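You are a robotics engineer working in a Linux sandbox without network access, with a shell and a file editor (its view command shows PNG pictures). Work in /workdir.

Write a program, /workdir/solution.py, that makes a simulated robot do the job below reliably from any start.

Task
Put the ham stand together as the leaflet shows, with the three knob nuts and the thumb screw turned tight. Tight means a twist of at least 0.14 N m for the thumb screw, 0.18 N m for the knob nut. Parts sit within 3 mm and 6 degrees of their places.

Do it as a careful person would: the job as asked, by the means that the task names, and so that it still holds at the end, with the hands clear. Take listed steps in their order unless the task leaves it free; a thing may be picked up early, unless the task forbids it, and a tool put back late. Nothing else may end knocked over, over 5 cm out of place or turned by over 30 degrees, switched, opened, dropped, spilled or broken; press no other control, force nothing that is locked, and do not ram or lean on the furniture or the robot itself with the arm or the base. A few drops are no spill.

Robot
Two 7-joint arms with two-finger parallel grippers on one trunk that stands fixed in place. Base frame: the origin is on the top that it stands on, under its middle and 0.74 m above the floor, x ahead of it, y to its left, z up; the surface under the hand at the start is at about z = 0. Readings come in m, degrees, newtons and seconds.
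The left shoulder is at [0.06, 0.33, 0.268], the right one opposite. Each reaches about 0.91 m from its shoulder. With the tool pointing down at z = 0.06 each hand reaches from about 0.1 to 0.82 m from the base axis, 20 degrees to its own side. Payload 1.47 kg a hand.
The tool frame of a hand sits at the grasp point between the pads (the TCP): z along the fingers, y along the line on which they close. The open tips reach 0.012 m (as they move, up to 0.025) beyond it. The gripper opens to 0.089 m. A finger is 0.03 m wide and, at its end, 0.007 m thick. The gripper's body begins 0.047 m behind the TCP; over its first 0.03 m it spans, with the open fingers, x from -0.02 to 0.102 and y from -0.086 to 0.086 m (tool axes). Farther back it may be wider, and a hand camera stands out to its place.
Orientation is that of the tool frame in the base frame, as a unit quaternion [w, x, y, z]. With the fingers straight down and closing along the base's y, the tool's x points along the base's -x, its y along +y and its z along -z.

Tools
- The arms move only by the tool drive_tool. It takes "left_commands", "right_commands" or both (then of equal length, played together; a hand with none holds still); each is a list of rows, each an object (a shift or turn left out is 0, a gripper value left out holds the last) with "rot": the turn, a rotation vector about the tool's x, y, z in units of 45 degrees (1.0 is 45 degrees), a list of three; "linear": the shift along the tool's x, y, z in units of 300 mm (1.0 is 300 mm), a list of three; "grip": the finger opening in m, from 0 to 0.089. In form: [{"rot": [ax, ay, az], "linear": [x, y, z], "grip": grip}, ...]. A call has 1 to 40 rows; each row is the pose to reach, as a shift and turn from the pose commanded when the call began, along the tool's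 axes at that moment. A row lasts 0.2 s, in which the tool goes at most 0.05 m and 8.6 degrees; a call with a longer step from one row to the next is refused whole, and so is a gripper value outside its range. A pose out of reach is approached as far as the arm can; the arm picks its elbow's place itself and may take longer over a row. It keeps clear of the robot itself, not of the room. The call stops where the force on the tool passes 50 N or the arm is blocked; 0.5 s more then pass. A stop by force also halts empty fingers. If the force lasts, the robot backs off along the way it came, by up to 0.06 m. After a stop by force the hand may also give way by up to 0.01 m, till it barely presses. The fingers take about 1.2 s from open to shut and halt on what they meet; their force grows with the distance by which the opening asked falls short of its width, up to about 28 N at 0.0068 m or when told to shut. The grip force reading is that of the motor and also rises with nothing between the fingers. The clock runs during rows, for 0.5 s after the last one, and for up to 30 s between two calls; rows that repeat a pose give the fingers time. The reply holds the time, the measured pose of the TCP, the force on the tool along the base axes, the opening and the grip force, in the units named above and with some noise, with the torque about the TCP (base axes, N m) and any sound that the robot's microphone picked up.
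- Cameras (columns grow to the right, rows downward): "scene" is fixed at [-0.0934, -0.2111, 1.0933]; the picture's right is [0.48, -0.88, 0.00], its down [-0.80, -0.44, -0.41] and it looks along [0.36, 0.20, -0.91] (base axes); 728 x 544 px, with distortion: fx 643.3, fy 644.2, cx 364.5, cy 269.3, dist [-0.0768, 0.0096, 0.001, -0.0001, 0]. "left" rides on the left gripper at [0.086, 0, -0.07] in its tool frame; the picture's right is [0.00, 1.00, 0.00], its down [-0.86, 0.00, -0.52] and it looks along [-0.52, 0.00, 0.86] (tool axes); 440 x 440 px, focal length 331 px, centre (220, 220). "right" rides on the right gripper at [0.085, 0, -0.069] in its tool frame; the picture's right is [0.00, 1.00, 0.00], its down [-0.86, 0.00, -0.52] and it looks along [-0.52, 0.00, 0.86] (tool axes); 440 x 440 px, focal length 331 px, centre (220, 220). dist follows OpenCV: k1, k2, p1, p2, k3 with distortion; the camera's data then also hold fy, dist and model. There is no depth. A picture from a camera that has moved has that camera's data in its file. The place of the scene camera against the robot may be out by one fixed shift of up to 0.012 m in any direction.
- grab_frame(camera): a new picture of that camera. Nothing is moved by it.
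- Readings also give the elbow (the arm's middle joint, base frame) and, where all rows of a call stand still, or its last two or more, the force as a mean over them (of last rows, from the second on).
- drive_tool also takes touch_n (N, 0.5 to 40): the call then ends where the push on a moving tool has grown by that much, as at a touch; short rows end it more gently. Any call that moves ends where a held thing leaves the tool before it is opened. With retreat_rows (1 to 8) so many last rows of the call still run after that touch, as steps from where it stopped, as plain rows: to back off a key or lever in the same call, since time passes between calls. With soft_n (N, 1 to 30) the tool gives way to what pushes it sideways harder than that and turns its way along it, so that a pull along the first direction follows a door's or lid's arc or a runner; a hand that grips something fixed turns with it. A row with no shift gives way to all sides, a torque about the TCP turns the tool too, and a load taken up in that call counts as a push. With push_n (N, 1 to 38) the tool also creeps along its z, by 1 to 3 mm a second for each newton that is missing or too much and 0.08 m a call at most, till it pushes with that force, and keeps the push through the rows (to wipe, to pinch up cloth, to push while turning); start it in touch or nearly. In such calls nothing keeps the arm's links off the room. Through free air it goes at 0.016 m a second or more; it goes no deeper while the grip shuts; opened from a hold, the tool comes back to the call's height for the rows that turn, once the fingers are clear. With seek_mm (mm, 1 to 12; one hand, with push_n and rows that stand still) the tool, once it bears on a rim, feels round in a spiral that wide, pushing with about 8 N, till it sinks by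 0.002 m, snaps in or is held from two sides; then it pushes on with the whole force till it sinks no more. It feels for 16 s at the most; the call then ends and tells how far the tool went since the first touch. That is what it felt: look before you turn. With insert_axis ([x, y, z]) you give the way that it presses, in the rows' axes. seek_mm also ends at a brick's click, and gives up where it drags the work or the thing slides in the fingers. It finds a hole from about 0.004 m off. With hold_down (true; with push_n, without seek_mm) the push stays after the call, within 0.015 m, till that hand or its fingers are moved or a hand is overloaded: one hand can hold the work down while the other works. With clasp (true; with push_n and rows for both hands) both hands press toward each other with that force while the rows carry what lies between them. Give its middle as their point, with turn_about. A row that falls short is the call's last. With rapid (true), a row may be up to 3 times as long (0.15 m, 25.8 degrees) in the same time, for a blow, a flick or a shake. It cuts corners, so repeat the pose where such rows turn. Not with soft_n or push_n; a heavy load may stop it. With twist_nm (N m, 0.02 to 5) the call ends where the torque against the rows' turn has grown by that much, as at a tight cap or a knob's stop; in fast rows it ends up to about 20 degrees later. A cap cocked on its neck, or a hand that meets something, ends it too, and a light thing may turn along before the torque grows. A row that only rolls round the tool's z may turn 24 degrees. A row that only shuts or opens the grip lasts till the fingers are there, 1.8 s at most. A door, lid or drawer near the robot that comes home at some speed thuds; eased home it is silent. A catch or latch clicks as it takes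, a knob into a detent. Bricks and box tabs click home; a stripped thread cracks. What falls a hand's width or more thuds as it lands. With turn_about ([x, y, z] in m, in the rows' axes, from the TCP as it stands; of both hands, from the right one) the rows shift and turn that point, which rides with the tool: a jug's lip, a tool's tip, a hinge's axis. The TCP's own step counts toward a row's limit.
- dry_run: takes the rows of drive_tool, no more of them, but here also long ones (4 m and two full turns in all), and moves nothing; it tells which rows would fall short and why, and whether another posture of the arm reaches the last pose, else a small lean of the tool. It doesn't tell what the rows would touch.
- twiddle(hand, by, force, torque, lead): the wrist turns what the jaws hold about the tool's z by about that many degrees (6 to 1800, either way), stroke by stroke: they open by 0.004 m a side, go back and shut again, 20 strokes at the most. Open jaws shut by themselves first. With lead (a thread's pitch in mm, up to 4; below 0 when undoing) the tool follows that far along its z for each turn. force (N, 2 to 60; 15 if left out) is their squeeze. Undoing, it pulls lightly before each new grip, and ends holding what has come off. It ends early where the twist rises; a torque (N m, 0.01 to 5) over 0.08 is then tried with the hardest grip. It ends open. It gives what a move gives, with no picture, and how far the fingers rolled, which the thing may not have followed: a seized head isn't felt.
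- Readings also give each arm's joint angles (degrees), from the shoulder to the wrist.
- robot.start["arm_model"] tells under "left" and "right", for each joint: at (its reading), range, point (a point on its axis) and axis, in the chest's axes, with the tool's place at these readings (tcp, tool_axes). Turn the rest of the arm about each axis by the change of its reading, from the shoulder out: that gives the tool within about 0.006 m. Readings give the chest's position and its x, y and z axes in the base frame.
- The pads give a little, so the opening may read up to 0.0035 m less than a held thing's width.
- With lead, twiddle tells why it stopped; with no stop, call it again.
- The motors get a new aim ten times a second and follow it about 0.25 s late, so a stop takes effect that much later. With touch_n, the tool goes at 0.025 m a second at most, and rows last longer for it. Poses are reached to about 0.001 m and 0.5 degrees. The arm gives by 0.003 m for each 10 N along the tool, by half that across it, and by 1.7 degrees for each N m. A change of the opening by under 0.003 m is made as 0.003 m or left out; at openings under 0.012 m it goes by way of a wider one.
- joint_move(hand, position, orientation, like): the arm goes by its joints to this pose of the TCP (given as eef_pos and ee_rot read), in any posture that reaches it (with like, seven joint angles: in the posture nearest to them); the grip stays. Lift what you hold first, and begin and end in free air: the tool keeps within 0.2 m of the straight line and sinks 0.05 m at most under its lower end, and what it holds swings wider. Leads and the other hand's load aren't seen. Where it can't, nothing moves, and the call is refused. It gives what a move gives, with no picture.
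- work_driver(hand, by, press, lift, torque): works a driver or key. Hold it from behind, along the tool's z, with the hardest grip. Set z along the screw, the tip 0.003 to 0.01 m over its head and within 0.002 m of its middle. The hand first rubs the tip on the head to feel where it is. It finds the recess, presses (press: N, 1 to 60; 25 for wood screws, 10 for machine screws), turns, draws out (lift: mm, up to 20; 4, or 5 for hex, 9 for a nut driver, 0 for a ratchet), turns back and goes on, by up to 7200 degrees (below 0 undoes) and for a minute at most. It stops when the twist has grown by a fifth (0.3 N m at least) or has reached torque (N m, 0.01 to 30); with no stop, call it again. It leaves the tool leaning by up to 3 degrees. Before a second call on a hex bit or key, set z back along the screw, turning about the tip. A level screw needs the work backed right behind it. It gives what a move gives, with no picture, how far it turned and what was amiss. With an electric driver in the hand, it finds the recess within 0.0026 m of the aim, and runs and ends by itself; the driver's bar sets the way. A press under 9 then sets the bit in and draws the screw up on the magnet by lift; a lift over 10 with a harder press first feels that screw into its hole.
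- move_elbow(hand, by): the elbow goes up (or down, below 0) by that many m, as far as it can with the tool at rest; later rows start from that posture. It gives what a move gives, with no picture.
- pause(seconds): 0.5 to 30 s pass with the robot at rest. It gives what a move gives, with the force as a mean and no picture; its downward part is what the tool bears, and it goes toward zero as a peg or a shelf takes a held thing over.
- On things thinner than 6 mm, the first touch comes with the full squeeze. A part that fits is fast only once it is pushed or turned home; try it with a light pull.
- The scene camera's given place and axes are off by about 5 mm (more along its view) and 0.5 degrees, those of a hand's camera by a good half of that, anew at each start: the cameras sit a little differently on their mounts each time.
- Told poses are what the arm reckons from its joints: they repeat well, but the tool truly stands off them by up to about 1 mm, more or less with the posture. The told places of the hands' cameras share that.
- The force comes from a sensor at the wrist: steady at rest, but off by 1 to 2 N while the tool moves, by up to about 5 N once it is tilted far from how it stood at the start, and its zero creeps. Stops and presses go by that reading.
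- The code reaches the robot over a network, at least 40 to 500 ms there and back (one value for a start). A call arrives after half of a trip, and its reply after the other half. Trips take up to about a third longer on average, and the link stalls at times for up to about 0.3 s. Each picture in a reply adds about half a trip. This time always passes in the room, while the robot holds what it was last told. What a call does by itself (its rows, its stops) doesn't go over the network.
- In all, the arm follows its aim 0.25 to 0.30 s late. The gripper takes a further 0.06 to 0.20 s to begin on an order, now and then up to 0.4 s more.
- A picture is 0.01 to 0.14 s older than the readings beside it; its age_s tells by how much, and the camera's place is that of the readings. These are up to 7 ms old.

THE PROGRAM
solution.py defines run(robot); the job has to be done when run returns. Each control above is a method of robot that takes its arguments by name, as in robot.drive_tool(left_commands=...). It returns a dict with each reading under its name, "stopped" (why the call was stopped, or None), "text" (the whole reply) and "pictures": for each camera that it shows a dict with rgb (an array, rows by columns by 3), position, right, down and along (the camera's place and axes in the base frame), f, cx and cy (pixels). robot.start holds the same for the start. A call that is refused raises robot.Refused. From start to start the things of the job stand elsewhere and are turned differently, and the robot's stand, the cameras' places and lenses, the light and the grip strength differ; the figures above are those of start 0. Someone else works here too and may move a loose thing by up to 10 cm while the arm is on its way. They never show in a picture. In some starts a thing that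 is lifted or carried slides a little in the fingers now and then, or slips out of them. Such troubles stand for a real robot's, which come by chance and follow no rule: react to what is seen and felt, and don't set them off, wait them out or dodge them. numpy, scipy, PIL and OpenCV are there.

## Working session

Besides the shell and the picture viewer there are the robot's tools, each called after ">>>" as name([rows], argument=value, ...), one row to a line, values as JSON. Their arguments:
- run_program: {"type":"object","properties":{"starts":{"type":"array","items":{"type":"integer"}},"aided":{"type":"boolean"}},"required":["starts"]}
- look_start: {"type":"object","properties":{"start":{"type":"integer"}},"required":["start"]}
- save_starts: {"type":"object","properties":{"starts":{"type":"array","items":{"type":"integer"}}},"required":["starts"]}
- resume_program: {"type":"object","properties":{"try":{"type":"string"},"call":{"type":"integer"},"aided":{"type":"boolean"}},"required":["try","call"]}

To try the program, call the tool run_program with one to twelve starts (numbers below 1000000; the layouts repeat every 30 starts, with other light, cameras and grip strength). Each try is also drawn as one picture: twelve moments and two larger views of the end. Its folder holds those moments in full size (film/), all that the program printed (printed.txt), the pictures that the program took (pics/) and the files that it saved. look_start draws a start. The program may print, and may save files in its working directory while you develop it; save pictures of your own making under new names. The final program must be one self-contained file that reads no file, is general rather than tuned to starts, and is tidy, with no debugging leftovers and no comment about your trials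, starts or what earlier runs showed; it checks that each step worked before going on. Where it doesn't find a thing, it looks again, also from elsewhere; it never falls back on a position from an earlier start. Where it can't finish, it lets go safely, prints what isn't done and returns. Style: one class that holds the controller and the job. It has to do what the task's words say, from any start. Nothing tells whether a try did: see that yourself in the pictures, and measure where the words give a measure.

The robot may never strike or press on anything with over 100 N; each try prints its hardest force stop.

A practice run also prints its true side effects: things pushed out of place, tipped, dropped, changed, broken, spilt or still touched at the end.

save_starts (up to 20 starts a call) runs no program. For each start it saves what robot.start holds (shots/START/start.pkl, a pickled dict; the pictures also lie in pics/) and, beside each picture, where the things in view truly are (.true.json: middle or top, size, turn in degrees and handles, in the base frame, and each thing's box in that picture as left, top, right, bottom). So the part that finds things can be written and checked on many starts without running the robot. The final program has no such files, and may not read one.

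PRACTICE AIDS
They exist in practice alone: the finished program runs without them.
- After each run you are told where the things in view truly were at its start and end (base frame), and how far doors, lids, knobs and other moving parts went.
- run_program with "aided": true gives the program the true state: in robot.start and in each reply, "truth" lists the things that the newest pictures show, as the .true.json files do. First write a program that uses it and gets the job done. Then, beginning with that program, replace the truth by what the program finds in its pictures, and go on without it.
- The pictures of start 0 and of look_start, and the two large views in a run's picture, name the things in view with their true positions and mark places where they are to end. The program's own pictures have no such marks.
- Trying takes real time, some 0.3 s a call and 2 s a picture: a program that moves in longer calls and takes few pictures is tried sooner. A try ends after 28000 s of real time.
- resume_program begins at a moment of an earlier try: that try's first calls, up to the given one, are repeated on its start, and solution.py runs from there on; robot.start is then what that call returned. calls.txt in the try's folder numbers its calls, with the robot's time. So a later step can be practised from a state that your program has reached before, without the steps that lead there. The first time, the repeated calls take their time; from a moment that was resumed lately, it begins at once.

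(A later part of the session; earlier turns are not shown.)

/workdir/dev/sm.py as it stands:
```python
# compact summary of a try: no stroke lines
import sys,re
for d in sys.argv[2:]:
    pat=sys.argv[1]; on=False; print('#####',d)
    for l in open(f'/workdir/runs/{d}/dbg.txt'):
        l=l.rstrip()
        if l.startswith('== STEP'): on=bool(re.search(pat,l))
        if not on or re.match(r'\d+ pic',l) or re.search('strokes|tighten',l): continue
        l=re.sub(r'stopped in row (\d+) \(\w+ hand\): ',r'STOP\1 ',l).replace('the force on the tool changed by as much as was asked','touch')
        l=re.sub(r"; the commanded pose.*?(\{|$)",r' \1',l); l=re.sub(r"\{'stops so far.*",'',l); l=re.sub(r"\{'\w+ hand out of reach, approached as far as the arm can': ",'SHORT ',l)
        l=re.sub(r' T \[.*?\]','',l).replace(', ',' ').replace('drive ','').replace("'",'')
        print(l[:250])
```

```bash
cd /workdir && cat dev/fv.py; cat src/c_vision.py | sed -n 1,260p
```

```text
# view logged fits: fv.py out-cols crop k  try:fit[:which] ...
exec(open('/workdir/dev/data.py').read()); src('a_geometry','b_shapes','c_vision','d_arms','e_job')
@functools.lru_cache(None)
def logged(t):
    d=glob.glob(f'/workdir/runs/*{t}')[-1] if not t[0]=='0' else f'/workdir/runs/{t}'
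    return (d,)+pickle.load(open(d+'/fits.pkl','rb'))
@functools.lru_cache(None)
def picfile(d):
    N=[int(l.split()[0]) for l in open(d+'/dbg.txt') if l.split()[1:2]==['pic']]; P=sorted([p for p in glob.glob(d+'/pics/*.png') if '/000_' not in p],key=lambda p:int(os.path.basename(p).split('_')[0]))
    return dict(zip(N,P[-len(N):]))
def load_view(t,n):
    d,V,F=logged(t); g=V[n]; rgb=cv2.imread(picfile(d)[n])[:,:,::-1].copy()
    return Record(n=n,rgb=rgb,light=cv2.GaussianBlur((rgb.astype(np.float32)/255)**2.2,(0,0),.6),colours=None,camera=Record(error=g['error'],table=g['table']),told=g['told'],tool=g['tool'],focal=g['focal'],centre=g['centre'],width=g['width'],
        riders=[Record(shape=finger_shape(round(g['width'],4)),pose=g['tool'])]+[thing_at(k,p) for k,p in g['held']])
def load_fit(t,i):
    f=Record(**logged(t)[2][i]); f.V=[load_view(t,n) for n in f.views]; f.things=[thing_at(k,p) for k,p in f.others]; f.thing=thing_at(f.kind,f.prior)
    if f.pivot is not None: f.V[0].riders[1]=f.thing
    return f
def show(f,pose,crop,k,extra=(),at=None):
    v=f.V[-1]; t=thing_at(f.kind,f.prior if pose is None else pose); keep=v.riders
    if f.pivot is not None: v.riders=v.riders[:1]
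    im=overlay(v,[] if pose is None else [t,*extra],k,(moved(t.pose,t.shape.middle) if at is None else at,crop)); v.riders=keep; return im
if __name__=='__main__':
    cols,crop,k=map(int,sys.argv[1:4]); ims=[]
    for a in sys.argv[4:]:
        t,i,w=a.split(':'); f=load_fit(t,int(i))
        for c in w:
            im=show(f,{'p':f.prior,'n':f.near,'f':f.far,'r':None}[c],crop,k).copy(); cv2.putText(im,f'{t[4:]}:{i}{c}',(4,14),0,.45,(0,255,255)); ims.append(im)
    tile(ims,cols)
# ----------------------------------------------------------------------------------------- seeing

# Log red / green, log blue / green and a range of log brightness, all against the table's green.
PALETTE = (("green", 0.0, 0.0, -0.9, 0.5), ("black", 0.19, 0.24, -4.0, -0.45), ("black", 0.08, 0.08, -4.0, -1.15),
           ("grey", 0.21, 0.21, -0.25, 2.0), ("wood", 0.43, -0.09, 0.05, 1.0), ("orange", 0.51, -0.1, -1.5, -0.15),
           ("brown", 0.51, 0.03, -1.5, -0.35), ("red", 0.85, 0.2, -1.5, 0.5), ("brass", 0.43, -0.4, -1.3, 0.6))
ALIKE = {"mirror": {"grey": 1.0}, "grey": {"grey": 1.0, "wood": 0.6, "orange": 0.6, "brown": 0.6, "black": 0.6},
         "wood": {"wood": 1.0, "orange": 0.6}, "orange": {"orange": 1.0, "wood": 0.7, "brown": 0.7},
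         "brown": {"brown": 1.0, "orange": 0.8}, "black": {"black": 1.0}, "red": {"red": 1.0}}
STANDS_OUT = {"mirror": ("wood", "orange", "brown"), "brown": ("wood", "orange"), "orange": ("wood", "orange"),
              "black": ("wood", "orange", "brown", "mirror"), "red": ("wood", "orange", "brown", "mirror", "black")}
# Turns after which a thing looks nearly, but not quite, the same.
REVERSALS = {"board": turn(z=180), "tray": turn(z=180), "block": turn(z=180), "hoop": shift(z=0.139) @ turn(x=180)}
FAINT = 0.016  # the step in felt brightness that counts as half an edge
CELL = 0.004  # of the map of the table
CORNER = np.array([-0.2, -1.0])
CELLS = (275, 500)


def spread(x, y, z, about_x, about_y, about_z):
    """How unsure a pose is, from millimetres and degrees."""
    return np.r_[np.array([x, y, z]) * MM, np.radians([about_x, about_y, about_z])]


def log_light(rgb):
    return np.log(cv2.GaussianBlur(rgb.astype(np.float32), (0, 0), 0.8) + 5)


def table_light(views):
    """The log colour of the table, which is the greenest fifth of these views."""
    light = np.vstack([log_light(view.rgb).reshape(-1, 3)[::7] for view in views])
    green = light @ (-1, 2, -1)
    return np.median(light[green > np.percentile(green, 80)], 0)


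def colour_shares(view):
    """For each colour of the palette, how likely each pixel has it; also how likely it is darker than a shadow."""
    light = log_light(view.rgb) - view.camera.table
    red, blue, bright = np.minimum(light[..., 0] - light[..., 1], 0.85), light[..., 2] - light[..., 1], light.mean(2)
    misfits = np.array([((red - a) ** 2 + (blue - b) ** 2) / 0.06 ** 2 + (bright - np.clip(bright, low, high)) ** 2 / 0.1 ** 2
                        for _, a, b, low, high in PALETTE])
    odds = np.exp((misfits.min(0) - misfits) / 2)
    shares = {"dark": np.clip(-1 - bright / 0.4, 0, 1)}
    for (colour, *_), share in zip(PALETTE, odds / odds.sum(0)):
        shares[colour] = shares.get(colour, 0) + share
    return shares


def eye_pose(view):
    return view.told @ view.camera.error


def projected(view, points):
    """The pixels of these points, and their depths."""
    seen = moved(inverse(eye_pose(view)), points)
    return seen[..., :2] / np.maximum(seen[..., 2:], 0.01) * view.focal + view.centre, seen[..., 2]


def flattened(view, picture, corner, cell, size, height):
    """A picture of this view laid onto the level plane at a height; columns run along x, rows along y."""
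    plane = inverse(eye_pose(view)) @ [[cell, 0, corner[0]], [0, cell, corner[1]], [0, 0, height], [0, 0, 1]]
    lens = np.array([[view.focal, 0, view.centre[0]], [0, view.focal, view.centre[1]], [0, 0, 1]])
    flat = cv2.warpPerspective(picture, lens @ plane[:3], size, flags=cv2.INTER_LINEAR | cv2.WARP_INVERSE_MAP)
    flat[plane[2, 0] * np.arange(size[0]) + plane[2, 1] * np.arange(size[1])[:, None] + plane[2, 2] < 0.01] = 0
    return flat


def silhouette(view, solids, margin):
    """The pixels that these convex solids cover, each given by its corners."""
    mask = np.zeros(view.rgb.shape[:2], np.uint8)
    for corners in solids:
        pixels, depth = projected(view, corners)
        if depth.min() > 0:
            cv2.fillConvexPoly(mask, cv2.convexHull(np.round(pixels).astype(np.int32)), 1)
    return cv2.dilate(mask, np.ones((2 * margin + 1,) * 2)) > 0


def table_map(views):
    """Which cells of the map show the bare table in these views."""
    green = sum(flattened(view, colour_shares(view)["green"], CORNER, CELL, CELLS, 0.0) > 0.7 for view in views)
    return cv2.morphologyEx((green > 0).astype(np.uint8), cv2.MORPH_OPEN, np.ones((7, 7)))


def table_outline(bare):
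    """The convex outline of the table, from the large patches of its map."""
    _, labels, stats, _ = cv2.connectedComponentsWithStats(bare)
    large = 1 + np.flatnonzero(stats[1:, cv2.CC_STAT_AREA] > 0.1 * stats[1:, cv2.CC_STAT_AREA].max())
    return cv2.convexHull(cv2.findNonZero(np.isin(labels, large).astype(np.uint8)))[:, 0] * CELL + CORNER


def evidence(view, model, known, outline):
    """For each pixel: what it says for the thing's main colour, for its trim and just beside it, and whether it counts."""
    eye = eye_pose(view)
    rows, columns = np.indices(view.rgb.shape[:2])
    rays = np.dstack([columns - view.centre[0], rows - view.centre[1], np.full(rows.shape, view.focal)]) @ eye[:3, :3].T
    ground = (eye[:2, 3] + rays[..., :2] * eye[2, 3] / np.maximum(-rays[..., 2:], 1e-3) - CORNER) / CELL
    table = cv2.fillConvexPoly(np.zeros(CELLS[::-1], np.uint8), np.round((outline - CORNER) / CELL).astype(np.int32), 1)
    counts = cv2.remap(table, ground.astype(np.float32), None, cv2.INTER_NEAREST) > 0
    colours, colour, trim = view.colours, model.colour, view.colours.get(model.trim, np.zeros(rows.shape))
    own, bare = sum(share * colours[name] for name, share in ALIKE[colour].items()), colours["green"]
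    for thing in known + view.riders:
        solids, backdrop = [moved(thing.pose, corners) for corners in thing.shape.solids], thing.shape.colour
        if backdrop not in STANDS_OUT.get(colour, ("wood",)):
            counts &= ~silhouette(view, solids, 2) | (trim * (thing.shape is not model) > 0.5)
        elif backdrop in ("mirror", "black"):
            counts &= ~silhouette(view, solids, 2) | (own > 0.5)
        else:
            dull = colours["orange"] + colours["brown"] * (colour != "brown" or backdrop != "wood")
            wooden = silhouette(view, solids, 2) * (colours["wood"] + dull)
            if backdrop == "wood" and colour in ("black", "brown"):  # dark things take on the hue of its bright top
                tinged = silhouette(view, [solids[0][4:]], 0) * dull * colours["dark"]
                own, wooden = np.maximum(own, tinged), wooden - tinged
            own, bare = own * (1 - wooden), np.maximum(bare, wooden)
    near = cv2.dilate(own, np.ones((3, 3)))
    clues = [1.3 * near - 0.7 * bare * (1 - near) - 0.3 - trim, 1.5 * trim, -own - trim, np.ones(own.shape)]
    return (np.dstack(clues) * counts[..., None]).astype(np.float32)


def likely_spots(model, views, clues, heights):
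    """The four points, at these heights, where the views agree best on a patch of this thing's colour."""
    maps = [sum(flattened(view, clue, CORNER, CELL, CELLS, height) for view, clue in zip(views, clues)) for height in heights]
    storeys = np.array([sum(weight * cv2.GaussianBlur(-one[..., 2] / np.maximum(one[..., 3], 2), (0, 0), size * model.radius / CELL)
                            for size, weight in ((0.3, 1.0), (1.0, -0.8))) for one in maps])
    own, spots = storeys.max(0), []
    peaks = own * (own == cv2.dilate(own, np.ones((7, 7))))
    while len(spots) < 4 and peaks.max() > 0.015:
        row, column = np.unravel_index(peaks.argmax(), peaks.shape)
        spots.append(np.r_[CORNER + (column * CELL, row * CELL), heights[storeys[:, row, column].argmax()]])
        cv2.circle(peaks, (int(column), int(row)), round((0.012 + 0.5 * model.radius) / CELL), 0, -1)
    return spots


def painted(model, pose, eye, corner, cell, size, height):
    """The thing as the eye sees it against a level plane: 2 where its colour shows, 1 where another may."""
    points = moved(pose, model.rings) - eye
    flat = eye[:2] + points[:, :2] * (eye[2] - height) / np.maximum(-points[:, 2:], 0.01)
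    pixels = np.round((flat - corner) / cell * 8).astype(np.int32)
    sights, normals = moved(pose, model.centres) - eye, model.normals @ pose[:3, :3].T
    facing = (unit(sights) * normals).sum(1)
    plain = model.plain
    if model.colour == "mirror":
        plain = unit(sights)[:, 2] - 2 * facing * normals[:, 2] > -0.3
    picture = np.zeros((size, size), np.uint8)
    for face in np.argsort(-np.linalg.norm(sights, axis=1)):
        if facing[face] < 0:
            cv2.fillPoly(picture, [pixels[model.ends[face]:model.ends[face + 1]]], 1 + int(plain[face]), shift=3)
    return picture


def matched(model, poses, span, views, clues, rises=(0.0,)):
    """These poses, each shifted by up to span and by one of the rises till its picture agrees best with the views.

    The best comes first. area is how much of the thing the views show, share how far they bear that out (1 at best).
    """
    centre = moved(poses[0], model.middle)
    cell = max(1.3 * MM, model.radius / 22)
    half, play = round(1.35 * model.radius / cell) + 4, round(span / cell)
    corner, size = centre[:2] - half * cell, fft.next_fast_len(2 * (half + play) + 1, True)
    flats = np.array([[flattened(view, clue, corner - play * cell, cell, (size, size), centre[2] + rise)
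                       for view, clue in zip(views, clues)] for rise in rises]).transpose(0, 1, 4, 2, 3)
    used = np.argsort(-flats[:, :, 3].sum((0, 2, 3)))[:3]
    eyes, spectra = [eye_pose(views[k])[:3, 3] for k in used], fft.rfft2(flats[:, used, :3])
    found = []
    for pose in poses:
        pictures = [painted(model, pose, eye, corner, cell, 2 * half + 1, centre[2]) for eye in eyes]
        patterns = np.array([[picture == 2, picture == 1, (cv2.dilate(picture, np.ones((7, 7))) > 0) & (picture == 0)]
                             for picture in pictures], np.float32)
        gains = fft.irfft2((spectra * fft.rfft2(patterns, (size, size)).conj()).sum((1, 2)), (size, size))
        gains = gains[:, :2 * play + 1, :2 * play + 1]
        gains[moved(pose, model.corners)[:, 2].min() + rises < -0.004 - 0.1 * model.radius] = -1e9
        storey, row, column = np.unravel_index(gains.argmax(), gains.shape)
        judged = patterns[:, 0] + patterns[:, 1] * bool(model.trim)
        shown = flats[storey, used, 3, row:row + 2 * half + 1, column:column + 2 * half + 1] * judged
        area = max(shown.sum(), 0.6 * judged[0].sum(), 1)
        found.append(Record(pose=shift((column - play) * cell, (row - play) * cell, rises[storey]) @ pose,
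                            area=area, share=gains.max() / area))
    return sorted(found, key=lambda match: -match.share * match.area)


def resting_matches(model, spot, views, clues):
    """For each way that the thing can rest, the best match near a spot."""
    found = []
    for rest in model.rests:
        yaws = np.arange(0, 360 / (model.turns if abs(rest[2, 2]) > 0.99 else 1), 15)
        match = matched(model, [shift(*spot) @ turn(z=yaw) @ rest for yaw in yaws], 0.012 + 0.6 * model.radius, views, clues)[0]
        if match.share > 0.1:
            middle = moved(match.pose, model.middle)
            found.append(matched(model, [swung(match.pose, middle, yaw) for yaw in range(-9, 10, 3)],
                                 0.004 + 0.15 * model.radius, views, clues)[0].pose)
    return found


def tumbled_matches(model, spot, views, clues):
    """The best matches near a spot that differ from each other, with the thing turned any way."""
    poses = [shift(*spot) @ turn(z=yaw) @ turn(y=tilt) @ turn(z=spin) @ shift(*-model.middle)
             for tilt in range(0, 181, 18) for yaw in range(0, 360, 18)
             for spin in np.linspace(0, 360 / model.turns, math.ceil(0.1 + 19.8 * math.sin(math.radians(tilt)) / model.turns), False)]
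    stride, found = 0.003 + 0.08 * model.radius, []
    for match in matched(model, poses, 0.012 + 0.5 * model.radius, views, clues, stride * np.arange(-2, 5))[:300]:
        if len(found) < 12 and all(apart(match.pose @ twin, other.pose)[1] > 30 for other in found for twin in model.twins):
            found.append(match)
    for angle in (9, 4):
        found = [matched(model, [swung(match.pose, moved(match.pose, model.middle), *spin)
                                 for spin in itertools.product((0, -angle, angle), repeat=3)],
                         stride, views, clues, stride * angle / 18 * np.arange(-1, 2))[0] for match in found]
    return [match.pose for match in found if match.share > 0]


def hidden(points, eye, things):
    """Which points have one of the things between them and the eye."""
    covered = np.zeros(len(points), bool)
    sights = unit(points - eye)
    for thing in things:
        offset = moved(thing.pose, thing.shape.middle) - eye
        near = np.flatnonzero(np.linalg.norm(np.cross(sights, offset), axis=1) < thing.shape.radius)
        planes = thing.shape.planes
        local = inverse(thing.pose)
        start = moved(local, points[near]) @ planes[..., :3].transpose(0, 2, 1) + planes[:, None, :, 3] + 0.3 * MM
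        end = (planes[..., :3] @ moved(local, eye) + planes[..., 3] + 0.3 * MM)[:, None]
        crossing = start / np.where(start == end, 1e-12, start - end)
        enter = np.where(start > 0, np.where(end > 0, 2, crossing), 0).max(2)
        leave = np.where(end > 0, crossing, 1).min(2)
        covered[near] |= (enter < leave).any(0)
    return covered


def edge_samples(view, thing, others, reach):
    """The thing's edges that this view should show, each with the edges that lie across it in the picture."""
    eye = eye_pose(view)
    edges = thing.shape.edges
    sights = moved(inverse(thing.pose), eye[:3, 3]) - edges[:, :3]
    one, other = (sights * edges[:, 6:9]).sum(1) > 0, (sights * edges[:, 9:12]).sum(1) > 0
    points = moved(thing.pose, edges[:, :3])
    pixels, depth = projected(view, points)
    shown = np.where(edges[:, 13] > 0, one ^ other, one | other) & (depth > 0.02)
    shown &= ((pixels > 3) & (pixels < np.array(view.rgb.shape[1::-1]) - 4)).all(1)
    shown[shown] = ~hidden(points[shown], eye[:3, 3], [thing] + [other for other in others if other is not thing])
    if not shown.any():
        return None
    edges, points, pixels, depth, contour = edges[shown], points[shown], pixels[shown], depth[shown], (one ^ other)[shown]
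    slopes = (view.focal * eye[:3, :2].T - (pixels - view.centre)[..., None] * eye[:3, 2]) / depth[:, None, None]
    along = (slopes @ (edges[:, 3:6] @ thing.pose[:3, :3].T)[..., None])[..., 0]
    across = unit(along)[:, ::-1] * (-1, 1)
    offsets = np.arange(-reach - 1, reach + 1.1, 0.5)
    line = pixels[:, None] + offsets[:, None] * across[:, None]
    light = sum(cv2.remap(view.light, (line + step * unit(along)[:, None]).astype(np.float32), None, cv2.INTER_CUBIC,
                          borderMode=cv2.BORDER_REPLICATE) for step in (-1.5, 0, 1.5)).clip(0) / 3
    change, felt = (np.linalg.norm(profile[:, 2:] - profile[:, :-2], axis=2) for profile in (light, light ** 0.23))
    before, peak, after = change[:, :-2], change[:, 1:-1], change[:, 2:]
    strength = np.where((peak > before) & (peak >= after), 1 - FAINT ** 2 / (felt[:, 1:-1] ** 2 + FAINT ** 2), 0)
    places = offsets[2:-2] + 0.25 * np.clip((after - before) / np.maximum(2 * peak - before - after, 1e-9), -2, 2)
    best = np.argsort(-strength, axis=1)[:, :3 + reach // 3]
    return Record(points=points, slopes=(across[:, None] @ slopes)[:, 0], contour=contour,
                  lengths=np.linalg.norm(along, axis=1) * edges[:, 12],
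                  places=np.take_along_axis(places, best, 1), strengths=np.take_along_axis(strength, best, 1))


def joined(samples):
    return Record(**{name: np.concatenate([vars(sample)[name] for sample in samples]) for name in vars(samples[0])})
```

```bash
cd /workdir && sed -n 260,415p src/c_vision.py; grep -n "def tile" -A6 dev/data.py; OMP_NUM_THREADS=1 python3 dev/fv.py 4 55 4 024_start235:100:rpf 024_start235:101:f 024_start235:102:rn 024_start235:107:rn
```

```text
def levers(samples, pivot):
    """How far each sample moves across its edge, in pixels, for a small shift and turn of this frame."""
    return np.hstack([samples.slopes @ pivot[:3, :3], np.cross(samples.points - pivot[:3, 3], samples.slopes) @ pivot[:3, :3]])


def stepped(step):
    return shift(*step[:3]) @ turn(*np.degrees(step[3:]))


def best_step(samples, lever, unsure, step, starts, widths):
    """The step, out from these starts, that lays the samples best on the picture's edges without straying far."""
    weights = samples.lengths * np.where(samples.contour, 0.25, 0.15)
    every = np.arange(len(weights))
    limit = math.ceil(np.abs(samples.places).max() + 2 * widths[0])
    offsets = np.arange(-limit, limit + 0.1, 0.25)
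    for width in widths:
        pulls = samples.strengths[:, None] * np.exp(-0.5 * ((offsets[:, None] - samples.places[:, None]) / width) ** 2)
        aims, pulls = np.take_along_axis(samples.places, pulls.argmax(2), 1), pulls.max(2) * weights[:, None]
        for repeat in range(4):
            cells = np.clip(np.round(((starts - step) @ lever.T + limit) * 4).astype(int), 0, len(offsets) - 1)
            merit = pulls[every, cells].sum(1) - 0.5 * ((starts / unsure) ** 2).sum(1)
            kept = np.argsort(-merit)[:40]
            starts, cells = starts[kept], cells[kept]
            if repeat < 3:
                pulled = lever.T * (pulls[every, cells] / width ** 2)[:, None]
                starts = np.linalg.solve(pulled @ lever + np.diag(unsure ** -2),
                                         pulled @ (aims[every, cells] + lever @ step)[..., None])[..., 0]
    return starts[0]


def fitted(thing, views, others, unsure, pivot=None):
    """The thing's pose by its edges. unsure is along and about the pivot's axes: upright ones at its foot if none.

    support is the share of its edges that the pictures show there, length how many pixels of them are in view.
    """
    if pivot is None:
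        pivot = shift(*moved(thing.pose, thing.shape.middle)[:2], moved(thing.pose, thing.shape.corners)[:, 2].min())
    trial = Record(**{**vars(thing), "support": 0.0, "length": 0.0})
    nearest = min(np.linalg.norm(moved(thing.pose, thing.shape.middle) - view.told[:3, 3]) for view in views)
    stray = (unsure[:3].max() + 0.5 * unsure[3:].max() * thing.shape.radius) * views[0].focal / nearest
    step, chance = np.zeros(6), np.random.default_rng(0)
    for reach, count in ((int(np.clip(2.5 * stray, 4, 45)), 1500), (6, 1), (3, 1), (3, 0)):
        samples = [edge_samples(view, trial, [other for other in [*others, *view.riders] if other is not thing], reach)
                   for view in views]
        if not any(samples):
            return trial
        samples = joined([sample for sample in samples if sample])
        if count:
            starts = step + chance.normal(size=(count, 6)) * unsure * np.linspace(0, 1.4, count)[:, None]
            step = best_step(samples, levers(samples, pivot @ shift(*step[:3])), unsure, step, starts,
                             np.geomspace(max(reach / 6, 1.0), 0.8, 2 + reach // 15))
            trial.pose = pivot @ stepped(step) @ inverse(pivot) @ thing.pose
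    weights = samples.lengths * np.where(samples.contour, 1.0, 0.6)
    trial.length = weights.sum()
    trial.support = weights @ (samples.strengths * np.exp(-0.5 * samples.places ** 2)).max(1) / trial.length
    return trial


def calibrate(views, things):
    """Finds how a camera really sits on its hand, from its fingers and from things that several of its views show."""
    camera, fingers = views[0].camera, views[0].riders[0]
    seen = fitted(fingers, views[:1], [], spread(3, 3, 3, 0.01, 0.01, 0.01), fingers.pose).pose
    camera.error = inverse(views[0].told) @ fingers.pose @ inverse(seen) @ eye_pose(views[0])
    things = [Record(shape=thing.shape, pose=thing.pose) for thing in things]
    unsure = np.concatenate([spread(3, 3, 3, 0.25, 0.25, 0.25)] + [spread(5, 5, 0.5, 0.1, 0.1, 2)] * len(things))
    done = np.zeros(len(unsure))
    for reach in (9, 5, 3):
        parts, rows = [], []
        for view in views:
            shown = [*things, view.riders[0]]
            for k, thing in enumerate(shown):
                samples = edge_samples(view, thing, shown, reach)
                if samples:
                    lever = np.zeros((len(samples.points), len(shown) + 1, 6))
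                    lever[:, 0], lever[:, 1 + k] = -levers(samples, eye_pose(view)), levers(samples, thing.pose)
                    parts.append(samples)
                    rows.append(lever[:, :-1].reshape(len(lever), -1))
        total = best_step(joined(parts), np.vstack(rows), unsure, done, done[None], (reach / 2.5, reach / 4))
        steps, done = (total - done).reshape(-1, 6), total
        camera.error = camera.error @ stepped(steps[0])
        for thing, step in zip(things, steps[1:]):
            thing.pose = thing.pose @ stepped(step)


def picture_pose(picture):
    return frame([picture["right"], picture["down"], picture["along"]], picture["position"])


def new_view(picture, camera, position, width):
    """A hand camera's picture, taken with the TCP at this position. Its riders are what goes along with the hand."""
    tool = picture_pose(picture) @ inverse(camera.mount)
    tool[:3, 3] = position
    light = cv2.GaussianBlur((picture["rgb"].astype(np.float32) / 255) ** 2.2, (0, 0), 0.6)
    return Record(rgb=picture["rgb"], light=light, colours=None, camera=camera, told=tool @ camera.mount,
                  focal=picture["f"], centre=np.array([picture["cx"], picture["cy"]]) - 0.5,
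                  tool=tool, riders=[Record(shape=finger_shape(round(width, 4)), pose=tool)])


def floor_at(spot, known):
    """The point of the table, or of the board's top, that would bear a loose thing at this spot."""
    over = any(depth_outside(thing.shape.planes, moved(inverse(thing.pose), np.array([[*spot[:2], 0.01]]))).min() < 0
               for thing in known if thing.kind == "board")
    return np.r_[spot[:2], 0.026 * over]


def settled(thing, known, tolerance):
    """The nearest pose in which the thing rests on what is under it, if that is within a tolerance; else its own."""
    model = thing.shape
    pose = max((thing.pose @ twin for twin in model.twins), key=lambda one: round(one[2, 2]))
    rest = max((rest @ twin for rest in model.rests for twin in model.twins), key=lambda one: one[2, :3] @ pose[2, :3])
    level = turn(z=heading(pose @ inverse(rest))) @ rest
    level = shift(*floor_at(moved(pose, model.middle), known) - moved(level, model.middle) * (1, 1, 0)) @ level
    return level if np.abs(moved(level - pose, model.corners)).max() < tolerance else pose


def best_fit(kind, resting, tumbled, views, clues, known):
    """The best fit from some poses that rest on a level and some that may not, with a merit of up to 3."""
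    model, fits = SHAPES[kind], []
    loose = 2 + 30 * model.radius
    if kind in REVERSALS:
        resting, tumbled = (poses + [pose @ REVERSALS[kind] for pose in poses[:4]] for poses in (resting, tumbled))
    for pose in resting:
        fits.append(fitted(thing_at(kind, pose), views, known, spread(loose, loose, 1.5, 0.5, 0.5, 4)))
        fits[-1].pose = settled(fits[-1], known, 1.0)
        fits[-1].bonus = 0.08 if tumbled else 0.2 * (pose[2, 2] > 0.99)
    for pose in tumbled:
        fits.append(fitted(thing_at(kind, pose), views, known, spread(3, 3, 3, 4, 4, 4), shift(*moved(pose, model.middle))))
        fits[-1].pose, fits[-1].bonus = settled(fits[-1], known, 0.002), 0.0
    for fit in fits:
        match = matched(model, [fit.pose], 0.004 + 0.03 * model.radius, views, clues)[0]
        fit.area, fit.share = match.area, match.share
        fit.merit = fit.share + 2 * (fit.support * fit.length + 40) / (fit.length + 100)
    area, length = max(fit.area for fit in fits), max(1, *[fit.length for fit in fits])
    return max(fits, key=lambda fit: fit.share * fit.area / area + 2 * (fit.support - 0.5) * fit.length / length + fit.bonus)


def searched(kind, views, known, outline, guesses=None):
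    """The best match for a thing of this kind among what the known things leave unexplained, or None.

    Given a list of guesses at its pose, even an empty one, the thing may also lie tilted or on top of others.
    """
    model, fallen = SHAPES[kind], guesses is not None
    for view in views:
        view.colours = view.colours or colour_shares(view)
    clues = [evidence(view, model, known, outline) for view in views]
    heights = min(model.middle[2], 0.02) + np.array([0, 0.025, 0.05] if fallen else [0])
    groups = [(resting_matches(model, floor_at(spot, known), views, clues), tumbled_matches(model, spot, views, clues) if fallen else [])
              for spot in likely_spots(model, views, clues, heights)]
    fits = [best_fit(kind, *group, views, clues, known) for group in groups + [([], guesses or [])] if any(map(len, group))]
    searched.fits = fits
    return max((fit for fit in fits if fit.merit > 1.65), key=lambda fit: fit.merit, default=None)
40:def tile(ims,cols,out='/workdir/tmp/a.png'):
41-    ims=list(ims)+[ims[0]*0]*(-len(ims)%cols)
42-    cv2.imwrite(out,np.vstack([np.hstack(ims[i:i+cols]) for i in range(0,len(ims),cols)]))
```

View /workdir/tmp/a.png

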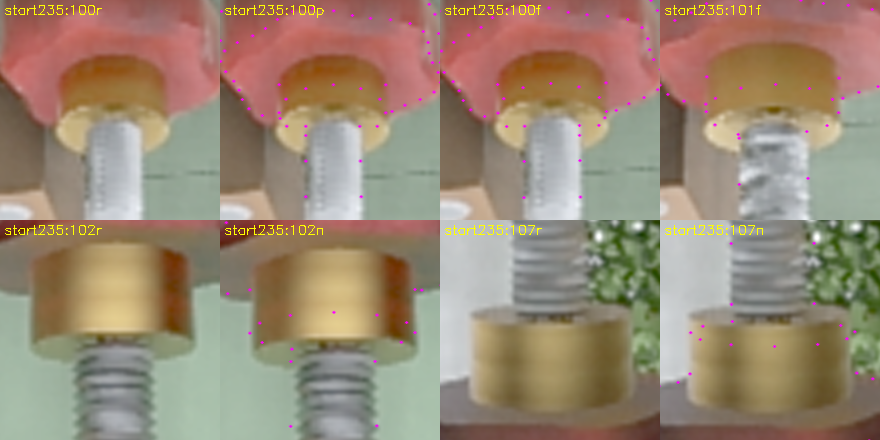

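```bash
cd /workdir && OMP_NUM_THREADS=1 python3 dev/fv.py 3 150 3 024_start235:100:pf 024_start235:101:f 024_start235:102:n 024_start235:104:f 024_start235:107:n
```

```text
(no output)
```

View /workdir/tmp/a.png

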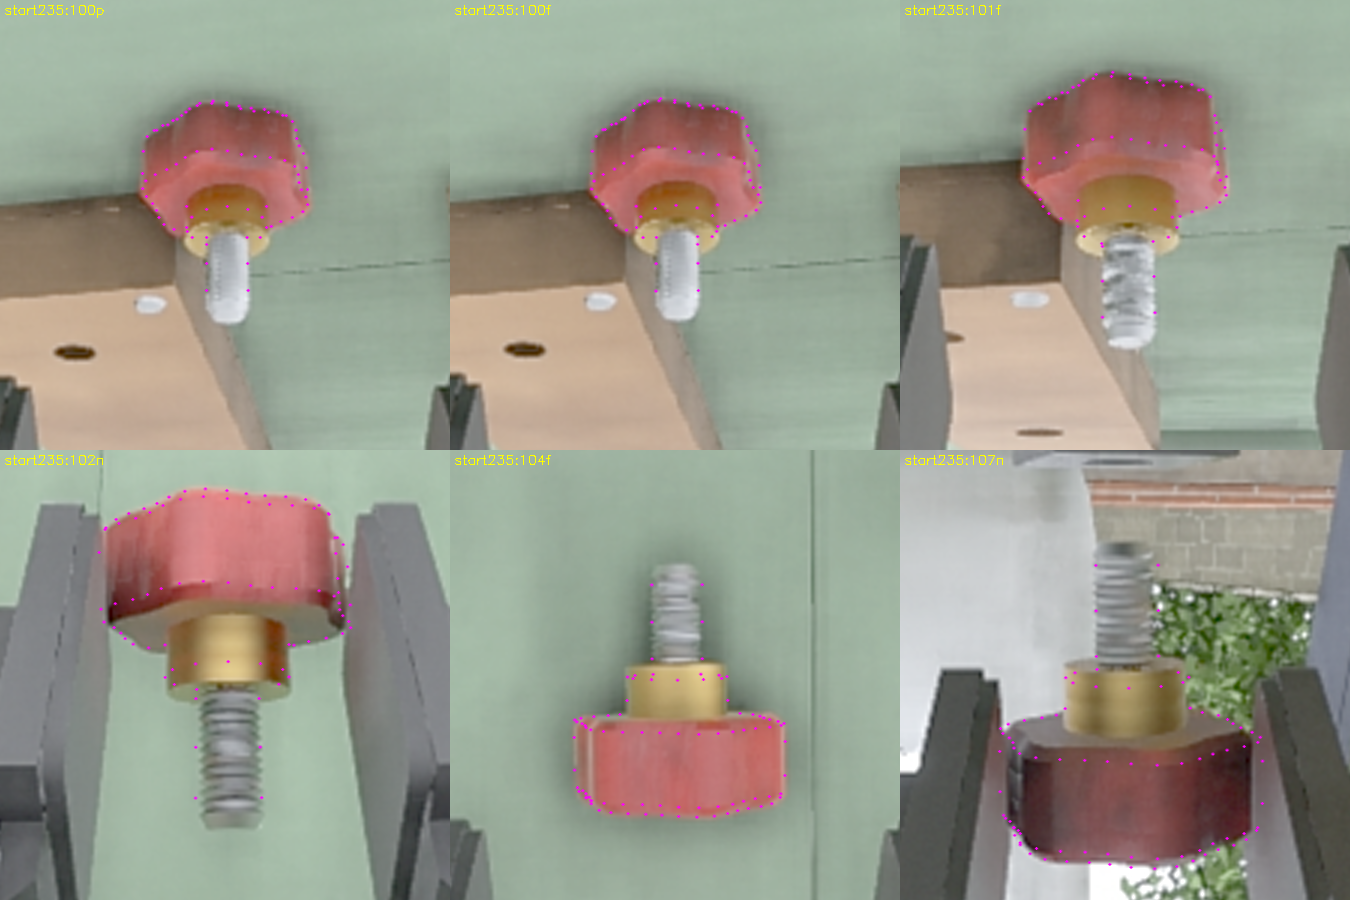

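```bash
cd /workdir && grep -H -E "fit [0-9]+ (nut|screw)" runs/02[0-4]*/dbg.txt runs/018*/dbg.txt | grep -v -E "tilt [0-9]/[0-9]$" | grep -v NONE | grep tilt | sed 's/runs\///; s/\/dbg.txt: *fit//' | cut -c1-130 | head -70; python3 dev/sm.py "thumb" 024_start216 | cut -c1-190 | grep -E "fit|TROUBLE|grasp screw|found|above|misfit|TW|STRA" | head -70
```

```text
020_start129 39 nut held 0.71/0.72 L447 [-0.1, -0.1, -0.0] 0.2d err [-0.4, -0.6, -0.5] yaw1 tilt 90/90
020_start129 40 nut  0.65/0.69 L280 [-0.3, -0.4, -0.0] 0.1d err [-0.2, -0.5, -0.1] yaw0 tilt 90/90
020_start129 41 nut  0.67/0.74 L297 [0.3, 0.5, -1.0] 2.2d err [0.0, 0.1, -1.1] yaw7 tilt 92/90
020_start134 48 nut held 0.76/0.76 L433 [-0.0, 0.2, 0.0] 0.1d err [1.3, 0.3, 0.5] yaw0 tilt 90/90
020_start134 49 nut  0.76/0.76 L295 [-0.5, -1.1, -0.0] 0.0d err [0.8, 0.0, -0.1] yaw-0 tilt 90/90
020_start134 50 nut  0.74/0.73 L352 [-0.0, 0.8, 0.0] 0.1d err [0.7, 0.8, -0.1] yaw-0 tilt 90/90
020_start137 47 nut  0.84/0.84 L304 [1.5, 0.0, -0.0] 1.2d err [0.4, 0.4, -0.5] yaw0 tilt 180/180
020_start137 48 nut  0.81/0.82 L401 [0.4, -0.2, -0.1] 0.6d err [0.8, 0.2, -0.7] yaw-0 tilt 180/180
020_start137 49 nut held 0.71/0.72 L488 [0.0, -0.3, -0.0] 0.0d err [0.4, -0.2, -0.5] yaw-0 tilt 90/90
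020_start137 50 nut  0.73/0.74 L308 [-0.4, -0.0, -0.0] 0.3d err [0.2, 0.1, -0.1] yaw0 tilt 90/90
020_start137 51 nut  0.74/0.76 L361 [0.1, -0.2, -0.1] 0.5d err [0.3, -0.0, -0.1] yaw-0 tilt 90/90
020_start147 51 nut  0.85/0.85 L350 [0.1, 0.5, -0.0] 0.6d err [0.6, -0.4, -0.5] yaw-0 tilt 180/180
020_start147 52 nut  0.86/0.87 L433 [-0.3, -0.1, -0.0] 0.1d err [0.3, -0.5, -0.6] yaw-0 tilt 180/180
020_start147 53 nut held 0.87/0.86 L506 [0.1, -0.1, 0.1] 0.5d err [-0.1, -0.8, -0.2] yaw0 tilt 179/180
020_start147 54 nut  0.87/0.88 L309 [0.2, 0.3, -0.0] 0.2d err [0.2, -0.0, -0.3] yaw0 tilt 180/180
020_start147 55 nut  0.81/0.82 L375 [-0.1, 0.1, -0.1] 0.2d err [0.1, 0.1, -0.4] yaw1 tilt 180/180
020_start147 56 nut held 0.76/0.76 L452 [0.0, 0.2, -0.2] 0.2d err [-0.4, -0.3, -0.6] yaw0 tilt 90/90
020_start147 57 nut  0.79/0.81 L351 [0.9, -1.3, 0.1] 1.2d err [0.6, -0.3, -0.8] yaw1 tilt 90/90
020_start147 58 nut  0.79/0.86 L440 [-0.8, 0.8, 0.8] 2.1d err [-0.2, 0.5, 0.0] yaw-0 tilt 90/90
022_start150 66 nut  0.88/0.88 L297 [0.9, -0.0, -0.0] 0.1d err [-0.2, 0.3, -0.5] yaw0 tilt 180/180
022_start150 67 nut  0.81/0.81 L356 [0.0, -0.3, -0.1] 0.1d err [-0.2, -0.0, -0.6] yaw0 tilt 180/180
022_start150 68 nut held 0.78/0.79 L423 [-0.0, 0.0, -0.4] 0.0d err [-0.4, 0.7, 0.7] yaw-1 tilt 90/90
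022_start150 70 nut  0.83/0.84 L346 [-0.6, 0.1, 0.1] 0.1d err [-0.6, -0.5, -1.0] yaw-2 tilt 89/90
022_start150 71 nut  0.85/0.89 L437 [0.2, -0.0, 0.2] 0.0d err [-0.3, -0.5, -0.8] yaw-2 tilt 89/90
022_start150 73 nut  0.70/0.75 L354 [-0.9, -1.4, 0.0] 2.1d err [0.4, -1.5, -0.7] yaw1 tilt 90/90
022_start150 74 nut  0.61/0.64 L458 [0.6, -0.7, 0.0] 0.1d err [1.1, -2.2, -0.6] yaw1 tilt 90/90
022_start150 76 nut  0.69/0.70 L353 [0.3, -0.5, 0.0] 3.4d err [1.0, -1.5, -0.7] yaw0 tilt 90/90
022_start150 77 nut  0.66/0.72 L447 [1.6, 2.2, -1.4] 5.3d err [2.7, 0.7, -2.1] yaw-1 tilt 91/90
022_start150 79 nut  0.62/0.77 L350 [-0.2, 0.7, -0.4] 9.0d err [0.8, 0.3, 0.0] yaw-1 tilt 90/90
022_start150 80 nut  0.85/0.86 L419 [-0.0, -0.9, -0.2] 0.9d err [0.8, -0.6, -0.1] yaw0 tilt 90/90
022_start150 82 nut  0.76/0.76 L276 [-0.0, -0.0, 0.0] 0.5d err [-0.3, 0.2, 0.2] yaw1 tilt 90/90
022_start150 83 nut  0.71/0.71 L350 [0.1, -0.3, -0.0] 0.1d err [-0.2, -0.0, 0.2] yaw1 tilt 90/90
022_start150 84 nut held 0.66/0.73 L381 [0.1, -0.8, -0.4] 3.2d err [-0.5, 0.2, 1.1] yaw-11 tilt 92/92
022_start150 85 nut  0.78/0.78 L292 [-0.4, -0.3, -0.0] 1.6d err [0.1, 0.1, -0.0] yaw-1 tilt 90/90
022_start150 86 nut  0.67/0.73 L343 [-0.5, 0.0, -0.4] 2.3d err [-0.4, 0.1, -0.4] yaw-0 tilt 90/90
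022_start151 57 nut  0.87/0.88 L300 [0.7, -0.3, 0.0] 0.7d err [0.8, -0.0, -0.5] yaw1 tilt 180/180
022_start151 58 nut  0.81/0.81 L362 [-0.1, -0.1, -0.0] 0.9d err [0.7, -0.1, -0.5] yaw0 tilt 180/180
022_start151 59 nut held 0.64/0.70 L432 [-0.2, -0.1, -0.7] 0.5d err [0.6, 0.4, -0.5] yaw-2 tilt 89/87
022_start151 60 nut  0.74/0.80 L290 [-1.5, 1.0, -0.0] 0.7d err [0.2, -0.3, -0.5] yaw1 tilt 90/90
022_start151 61 nut  0.75/0.79 L349 [0.1, 0.0, -0.0] 0.1d err [0.3, -0.3, -0.5] yaw1 tilt 90/90
022_start151 63 nut  0.51/0.57 L325 [0.2, -0.0, 0.0] 1.8d err [-0.1, -1.1, -2.5] yaw-5 tilt 0/38
022_start151 66 nut  0.74/0.77 L354 [-0.3, 0.3, -0.0] 1.0d err [-0.0, -0.1, 0.0] yaw0 tilt 37/38
022_start151 67 nut  0.78/0.79 L431 [0.1, -0.0, -0.1] 0.1d err [0.1, -0.1, -0.1] yaw0 tilt 37/38
022_start154 43 nut  0.75/0.75 L340 [0.4, -2.6, 0.0] 0.0d err [-1.1, -0.7, -6.8] yaw0 tilt 1/180
022_start154 44 nut  0.80/0.80 L432 [0.4, 0.2, 0.0] 0.2d err [-0.7, -0.5, -6.7] yaw0 tilt 1/180
022_start154 131 screw  0.80/0.82 L345 [1.0, -1.0, 0.0] 0.4d err [-0.4, -1.8, 0.0] yaw-0 tilt 180/180
022_start154 132 screw  0.75/0.78 L440 [0.2, 0.2, 0.1] 0.4d err [-0.2, -1.6, 0.1] yaw0 tilt 180/180
022_start154 133 screw held 0.74/0.66 L510 [0.3, -0.7, 0.4] 0.4d err [0.5, -1.8, 0.8] yaw-0 tilt 179/180
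022_start155 70 nut  0.65/0.83 L344 [0.4, 0.5, -0.9] 7.7d err [0.3, 0.4, -0.3] yaw1 tilt 89/90
022_start155 71 nut  0.83/0.85 L415 [-0.1, -0.3, -0.2] 0.6d err [0.2, 0.1, -0.5] yaw-0 tilt 89/90
022_start157 26 nut  0.73/0.79 L271 [0.1, -0.2, -0.0] 2.0d err [0.3, 0.8, -7.1] yaw-1 tilt 10/167
022_start157 27 nut  0.65/0.77 L315 [-0.2, 0.6, 0.4] 3.8d err [0.2, 1.3, -6.8] yaw-1 tilt 13/167
022_start157 28 nut held 0.73/0.74 L527 [-0.2, -0.1, 1.1] 0.2d err [-0.4, -0.8, -7.4] yaw-0 tilt 0/180
022_start157 30 nut held 0.71/0.71 L305 [0.0, 0.1, 0.2] 0.2d err [-0.6, -0.6, -7.2] yaw0 tilt 0/180
022_start157 33 nut  0.77/0.78 L336 [0.6, 0.4, 0.4] 0.3d err [-0.0, -0.2, -7.0] yaw-0 tilt 0/180
022_start157 35 nut  0.76/0.76 L586 [-0.0, -0.1, 0.0] 0.4d err [0.1, -0.2, -6.9] yaw0 tilt 1/180
022_start157 37 nut  0.73/0.73 L870 [-0.1, 0.1, -0.1] 10.9d err [0.0, -0.2, -7.0] yaw-1 tilt 1/180
022_start157 39 nut  0.44/0.71 L550 [0.4, 0.3, -14.3] 1.3d err [-0.2, -0.4, -7.3] yaw-1 tilt 1/180
022_start157 41 nut  0.72/0.71 L784 [-0.1, 0.1, 0.0] 0.3d err [-0.3, -0.3, -7.5] yaw-1 tilt 1/180
022_start158 60 nut  0.86/0.86 L297 [0.5, 0.2, -0.0] 0.4d err [0.1, -0.2, -0.5] yaw0 tilt 180/180
022_start158 61 nut  0.84/0.84 L358 [-0.1, 0.0, -0.1] 0.1d err [0.1, -0.2, -0.6] yaw0 tilt 180/180
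022_start158 62 nut held 0.68/0.69 L427 [0.1, -0.2, -0.2] 0.1d err [0.4, -0.3, -0.8] yaw0 tilt 90/90
022_start158 63 nut  0.74/0.75 L295 [0.9, 0.4, 0.0] 0.0d err [-0.1, 0.6, -0.9] yaw0 tilt 90/90
022_start158 64 nut  0.67/0.72 L344 [-0.6, 0.3, -0.0] 0.2d err [-0.6, 0.9, -0.9] yaw-0 tilt 90/90
022_start158 109 screw  0.81/0.83 L279 [0.1, 1.2, 0.1] 4.5d err [-1.6, 1.5, -0.7] yaw10 tilt 63/62
022_start158 110 screw  0.84/0.86 L366 [0.6, -0.5, 0.2] 1.4d err [-1.1, 1.0, -0.4] yaw9 tilt 63/62
022_start158 112 screw  0.70/0.73 L281 [0.9, -0.2, 0.0] 3.3d err [1.5, -0.1, 0.3] yaw9 tilt 62/61
022_start158 113 screw  0.83/0.85 L374 [-0.3, 0.4, 0.0] 1.2d err [1.3, 0.3, 0.3] yaw10 tilt 62/61
022_start158 115 screw  0.72/0.75 L319 [0.1, 0.3, 0.0] 1.2d err [0.3, 0.4, -0.2] yaw18 tilt 61/61
022_start158 116 screw  0.65/0.71 L381 [0.0, -0.3, 0.1] 0.1d err [0.3, 0.1, -0.2] yaw17 tilt 61/61
-- grasp screw left lean 0 > 0 w 0.032
   fit 100 screw  0.81/0.82 L342 [-1.3 0.9 0.0] 0.3d err [-1.0 -0.7 0.8] yaw-0 tilt 0/0
   fit 101 screw  0.81/0.82 L409 [0.7 -0.2 0.1] 0.3d err [-0.3 -0.9 0.8] yaw-0 tilt 0/0
   fit 102 screw held 0.45/0.53 L483 NONE
!! TROUBLE the screw is not seen in the fingers
   found True [521.0 -159.0 19.0] err [-0.1 -0.1 0.0] yaw3 tilt 0/0
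-- grasp screw left lean 0 > 0 w 0.032
   fit 104 screw  0.81/0.85 L341 [-0.1 -0.2 0.1] 2.3d err [-0.2 -0.3 0.1] yaw0 tilt 0/0
   fit 105 screw  0.79/0.84 L425 [0.3 0.0 0.2] 0.1d err [0.1 -0.3 0.3] yaw0 tilt 0/0
!! TROUBLE the screw slipped out of the fingers
   found True [530.0 -46.0 11.0] err [-0.1 -2.4 -0.7] yaw-4 tilt 63/61
-- grasp screw right lean 33 > 30 w 0.032
   fit 107 screw  0.67/0.77 L310 [-0.8 -1.3 0.3] 8.3d err [-0.9 -3.7 -0.4] yaw-4 tilt 64/61
   fit 108 screw  0.72/0.86 L387 [0.8 4.4 0.7] 4.8d err [-0.1 0.7 0.2] yaw0 tilt 60/61
   fit 109 screw held 0.87/0.88 L525 [-0.0 0.8 -0.6] 0.6d err [-0.9 0.1 0.9] yaw1 tilt 1/1
   fit 110 board  0.88/0.88 L355 [-0.5 -0.2 0.0] 0.0d err [-0.6 0.3 -0.3] yaw-0 tilt 0/0
   fit 111 hoop  0.81/0.82 L413 [0.1 -0.1 0.0] 0.5d err [-1.2 0.2 -0.4] yaw0 tilt 0/0
   fit 112 screw held 0.86/0.85 L524 [0.0 -0.1 -0.2] 0.3d err [0.2 -0.2 0.1] yaw0 tilt 1/1
   fit 113 board  0.92/0.92 L735 [0.1 0.0 0.0] 0.0d err [-0.4 0.3 -0.3] yaw-0 tilt 0/0
   fit 114 hoop  0.81/0.81 L893 [0.4 -0.0 0.0] 0.2d err [-0.6 0.2 -0.3] yaw0 tilt 1/0
   above [-0.6 -0.2 19.3]
   above [-0.0 0.4 10.8]
   above [-0.5 -0.7 8.7]
   above [-1.7 0.2 8.6]
   fit 115 board  0.99/0.99 L801 [0.0 0.0 0.0] 0.1d err [-0.4 0.4 -0.2] yaw-0 tilt 0/0
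   fit 116 hoop  0.58/0.60 L357 [-1.2 0.2 0.0] 5.7d err [-1.0 -0.6 -0.3] yaw1 tilt 0/0
   fit 117 screw  0.80/0.81 L302 [-0.8 -0.4 0.1] 11.1d err [-0.1 -0.7 0.4] yaw1 tilt 0/0
   misfit thumb screw [0.3 1.1 8.7] 81.8 True
   fit 118 board  0.89/0.89 L788 [0.1 -0.1 -0.1] 0.0d err [-0.3 0.3 -0.3] yaw-0 tilt 0/0
   fit 119 hoop  0.80/0.81 L661 [0.9 0.3 -0.0] 1.0d err [0.2 -0.4 -0.4] yaw0 tilt 0/0
```

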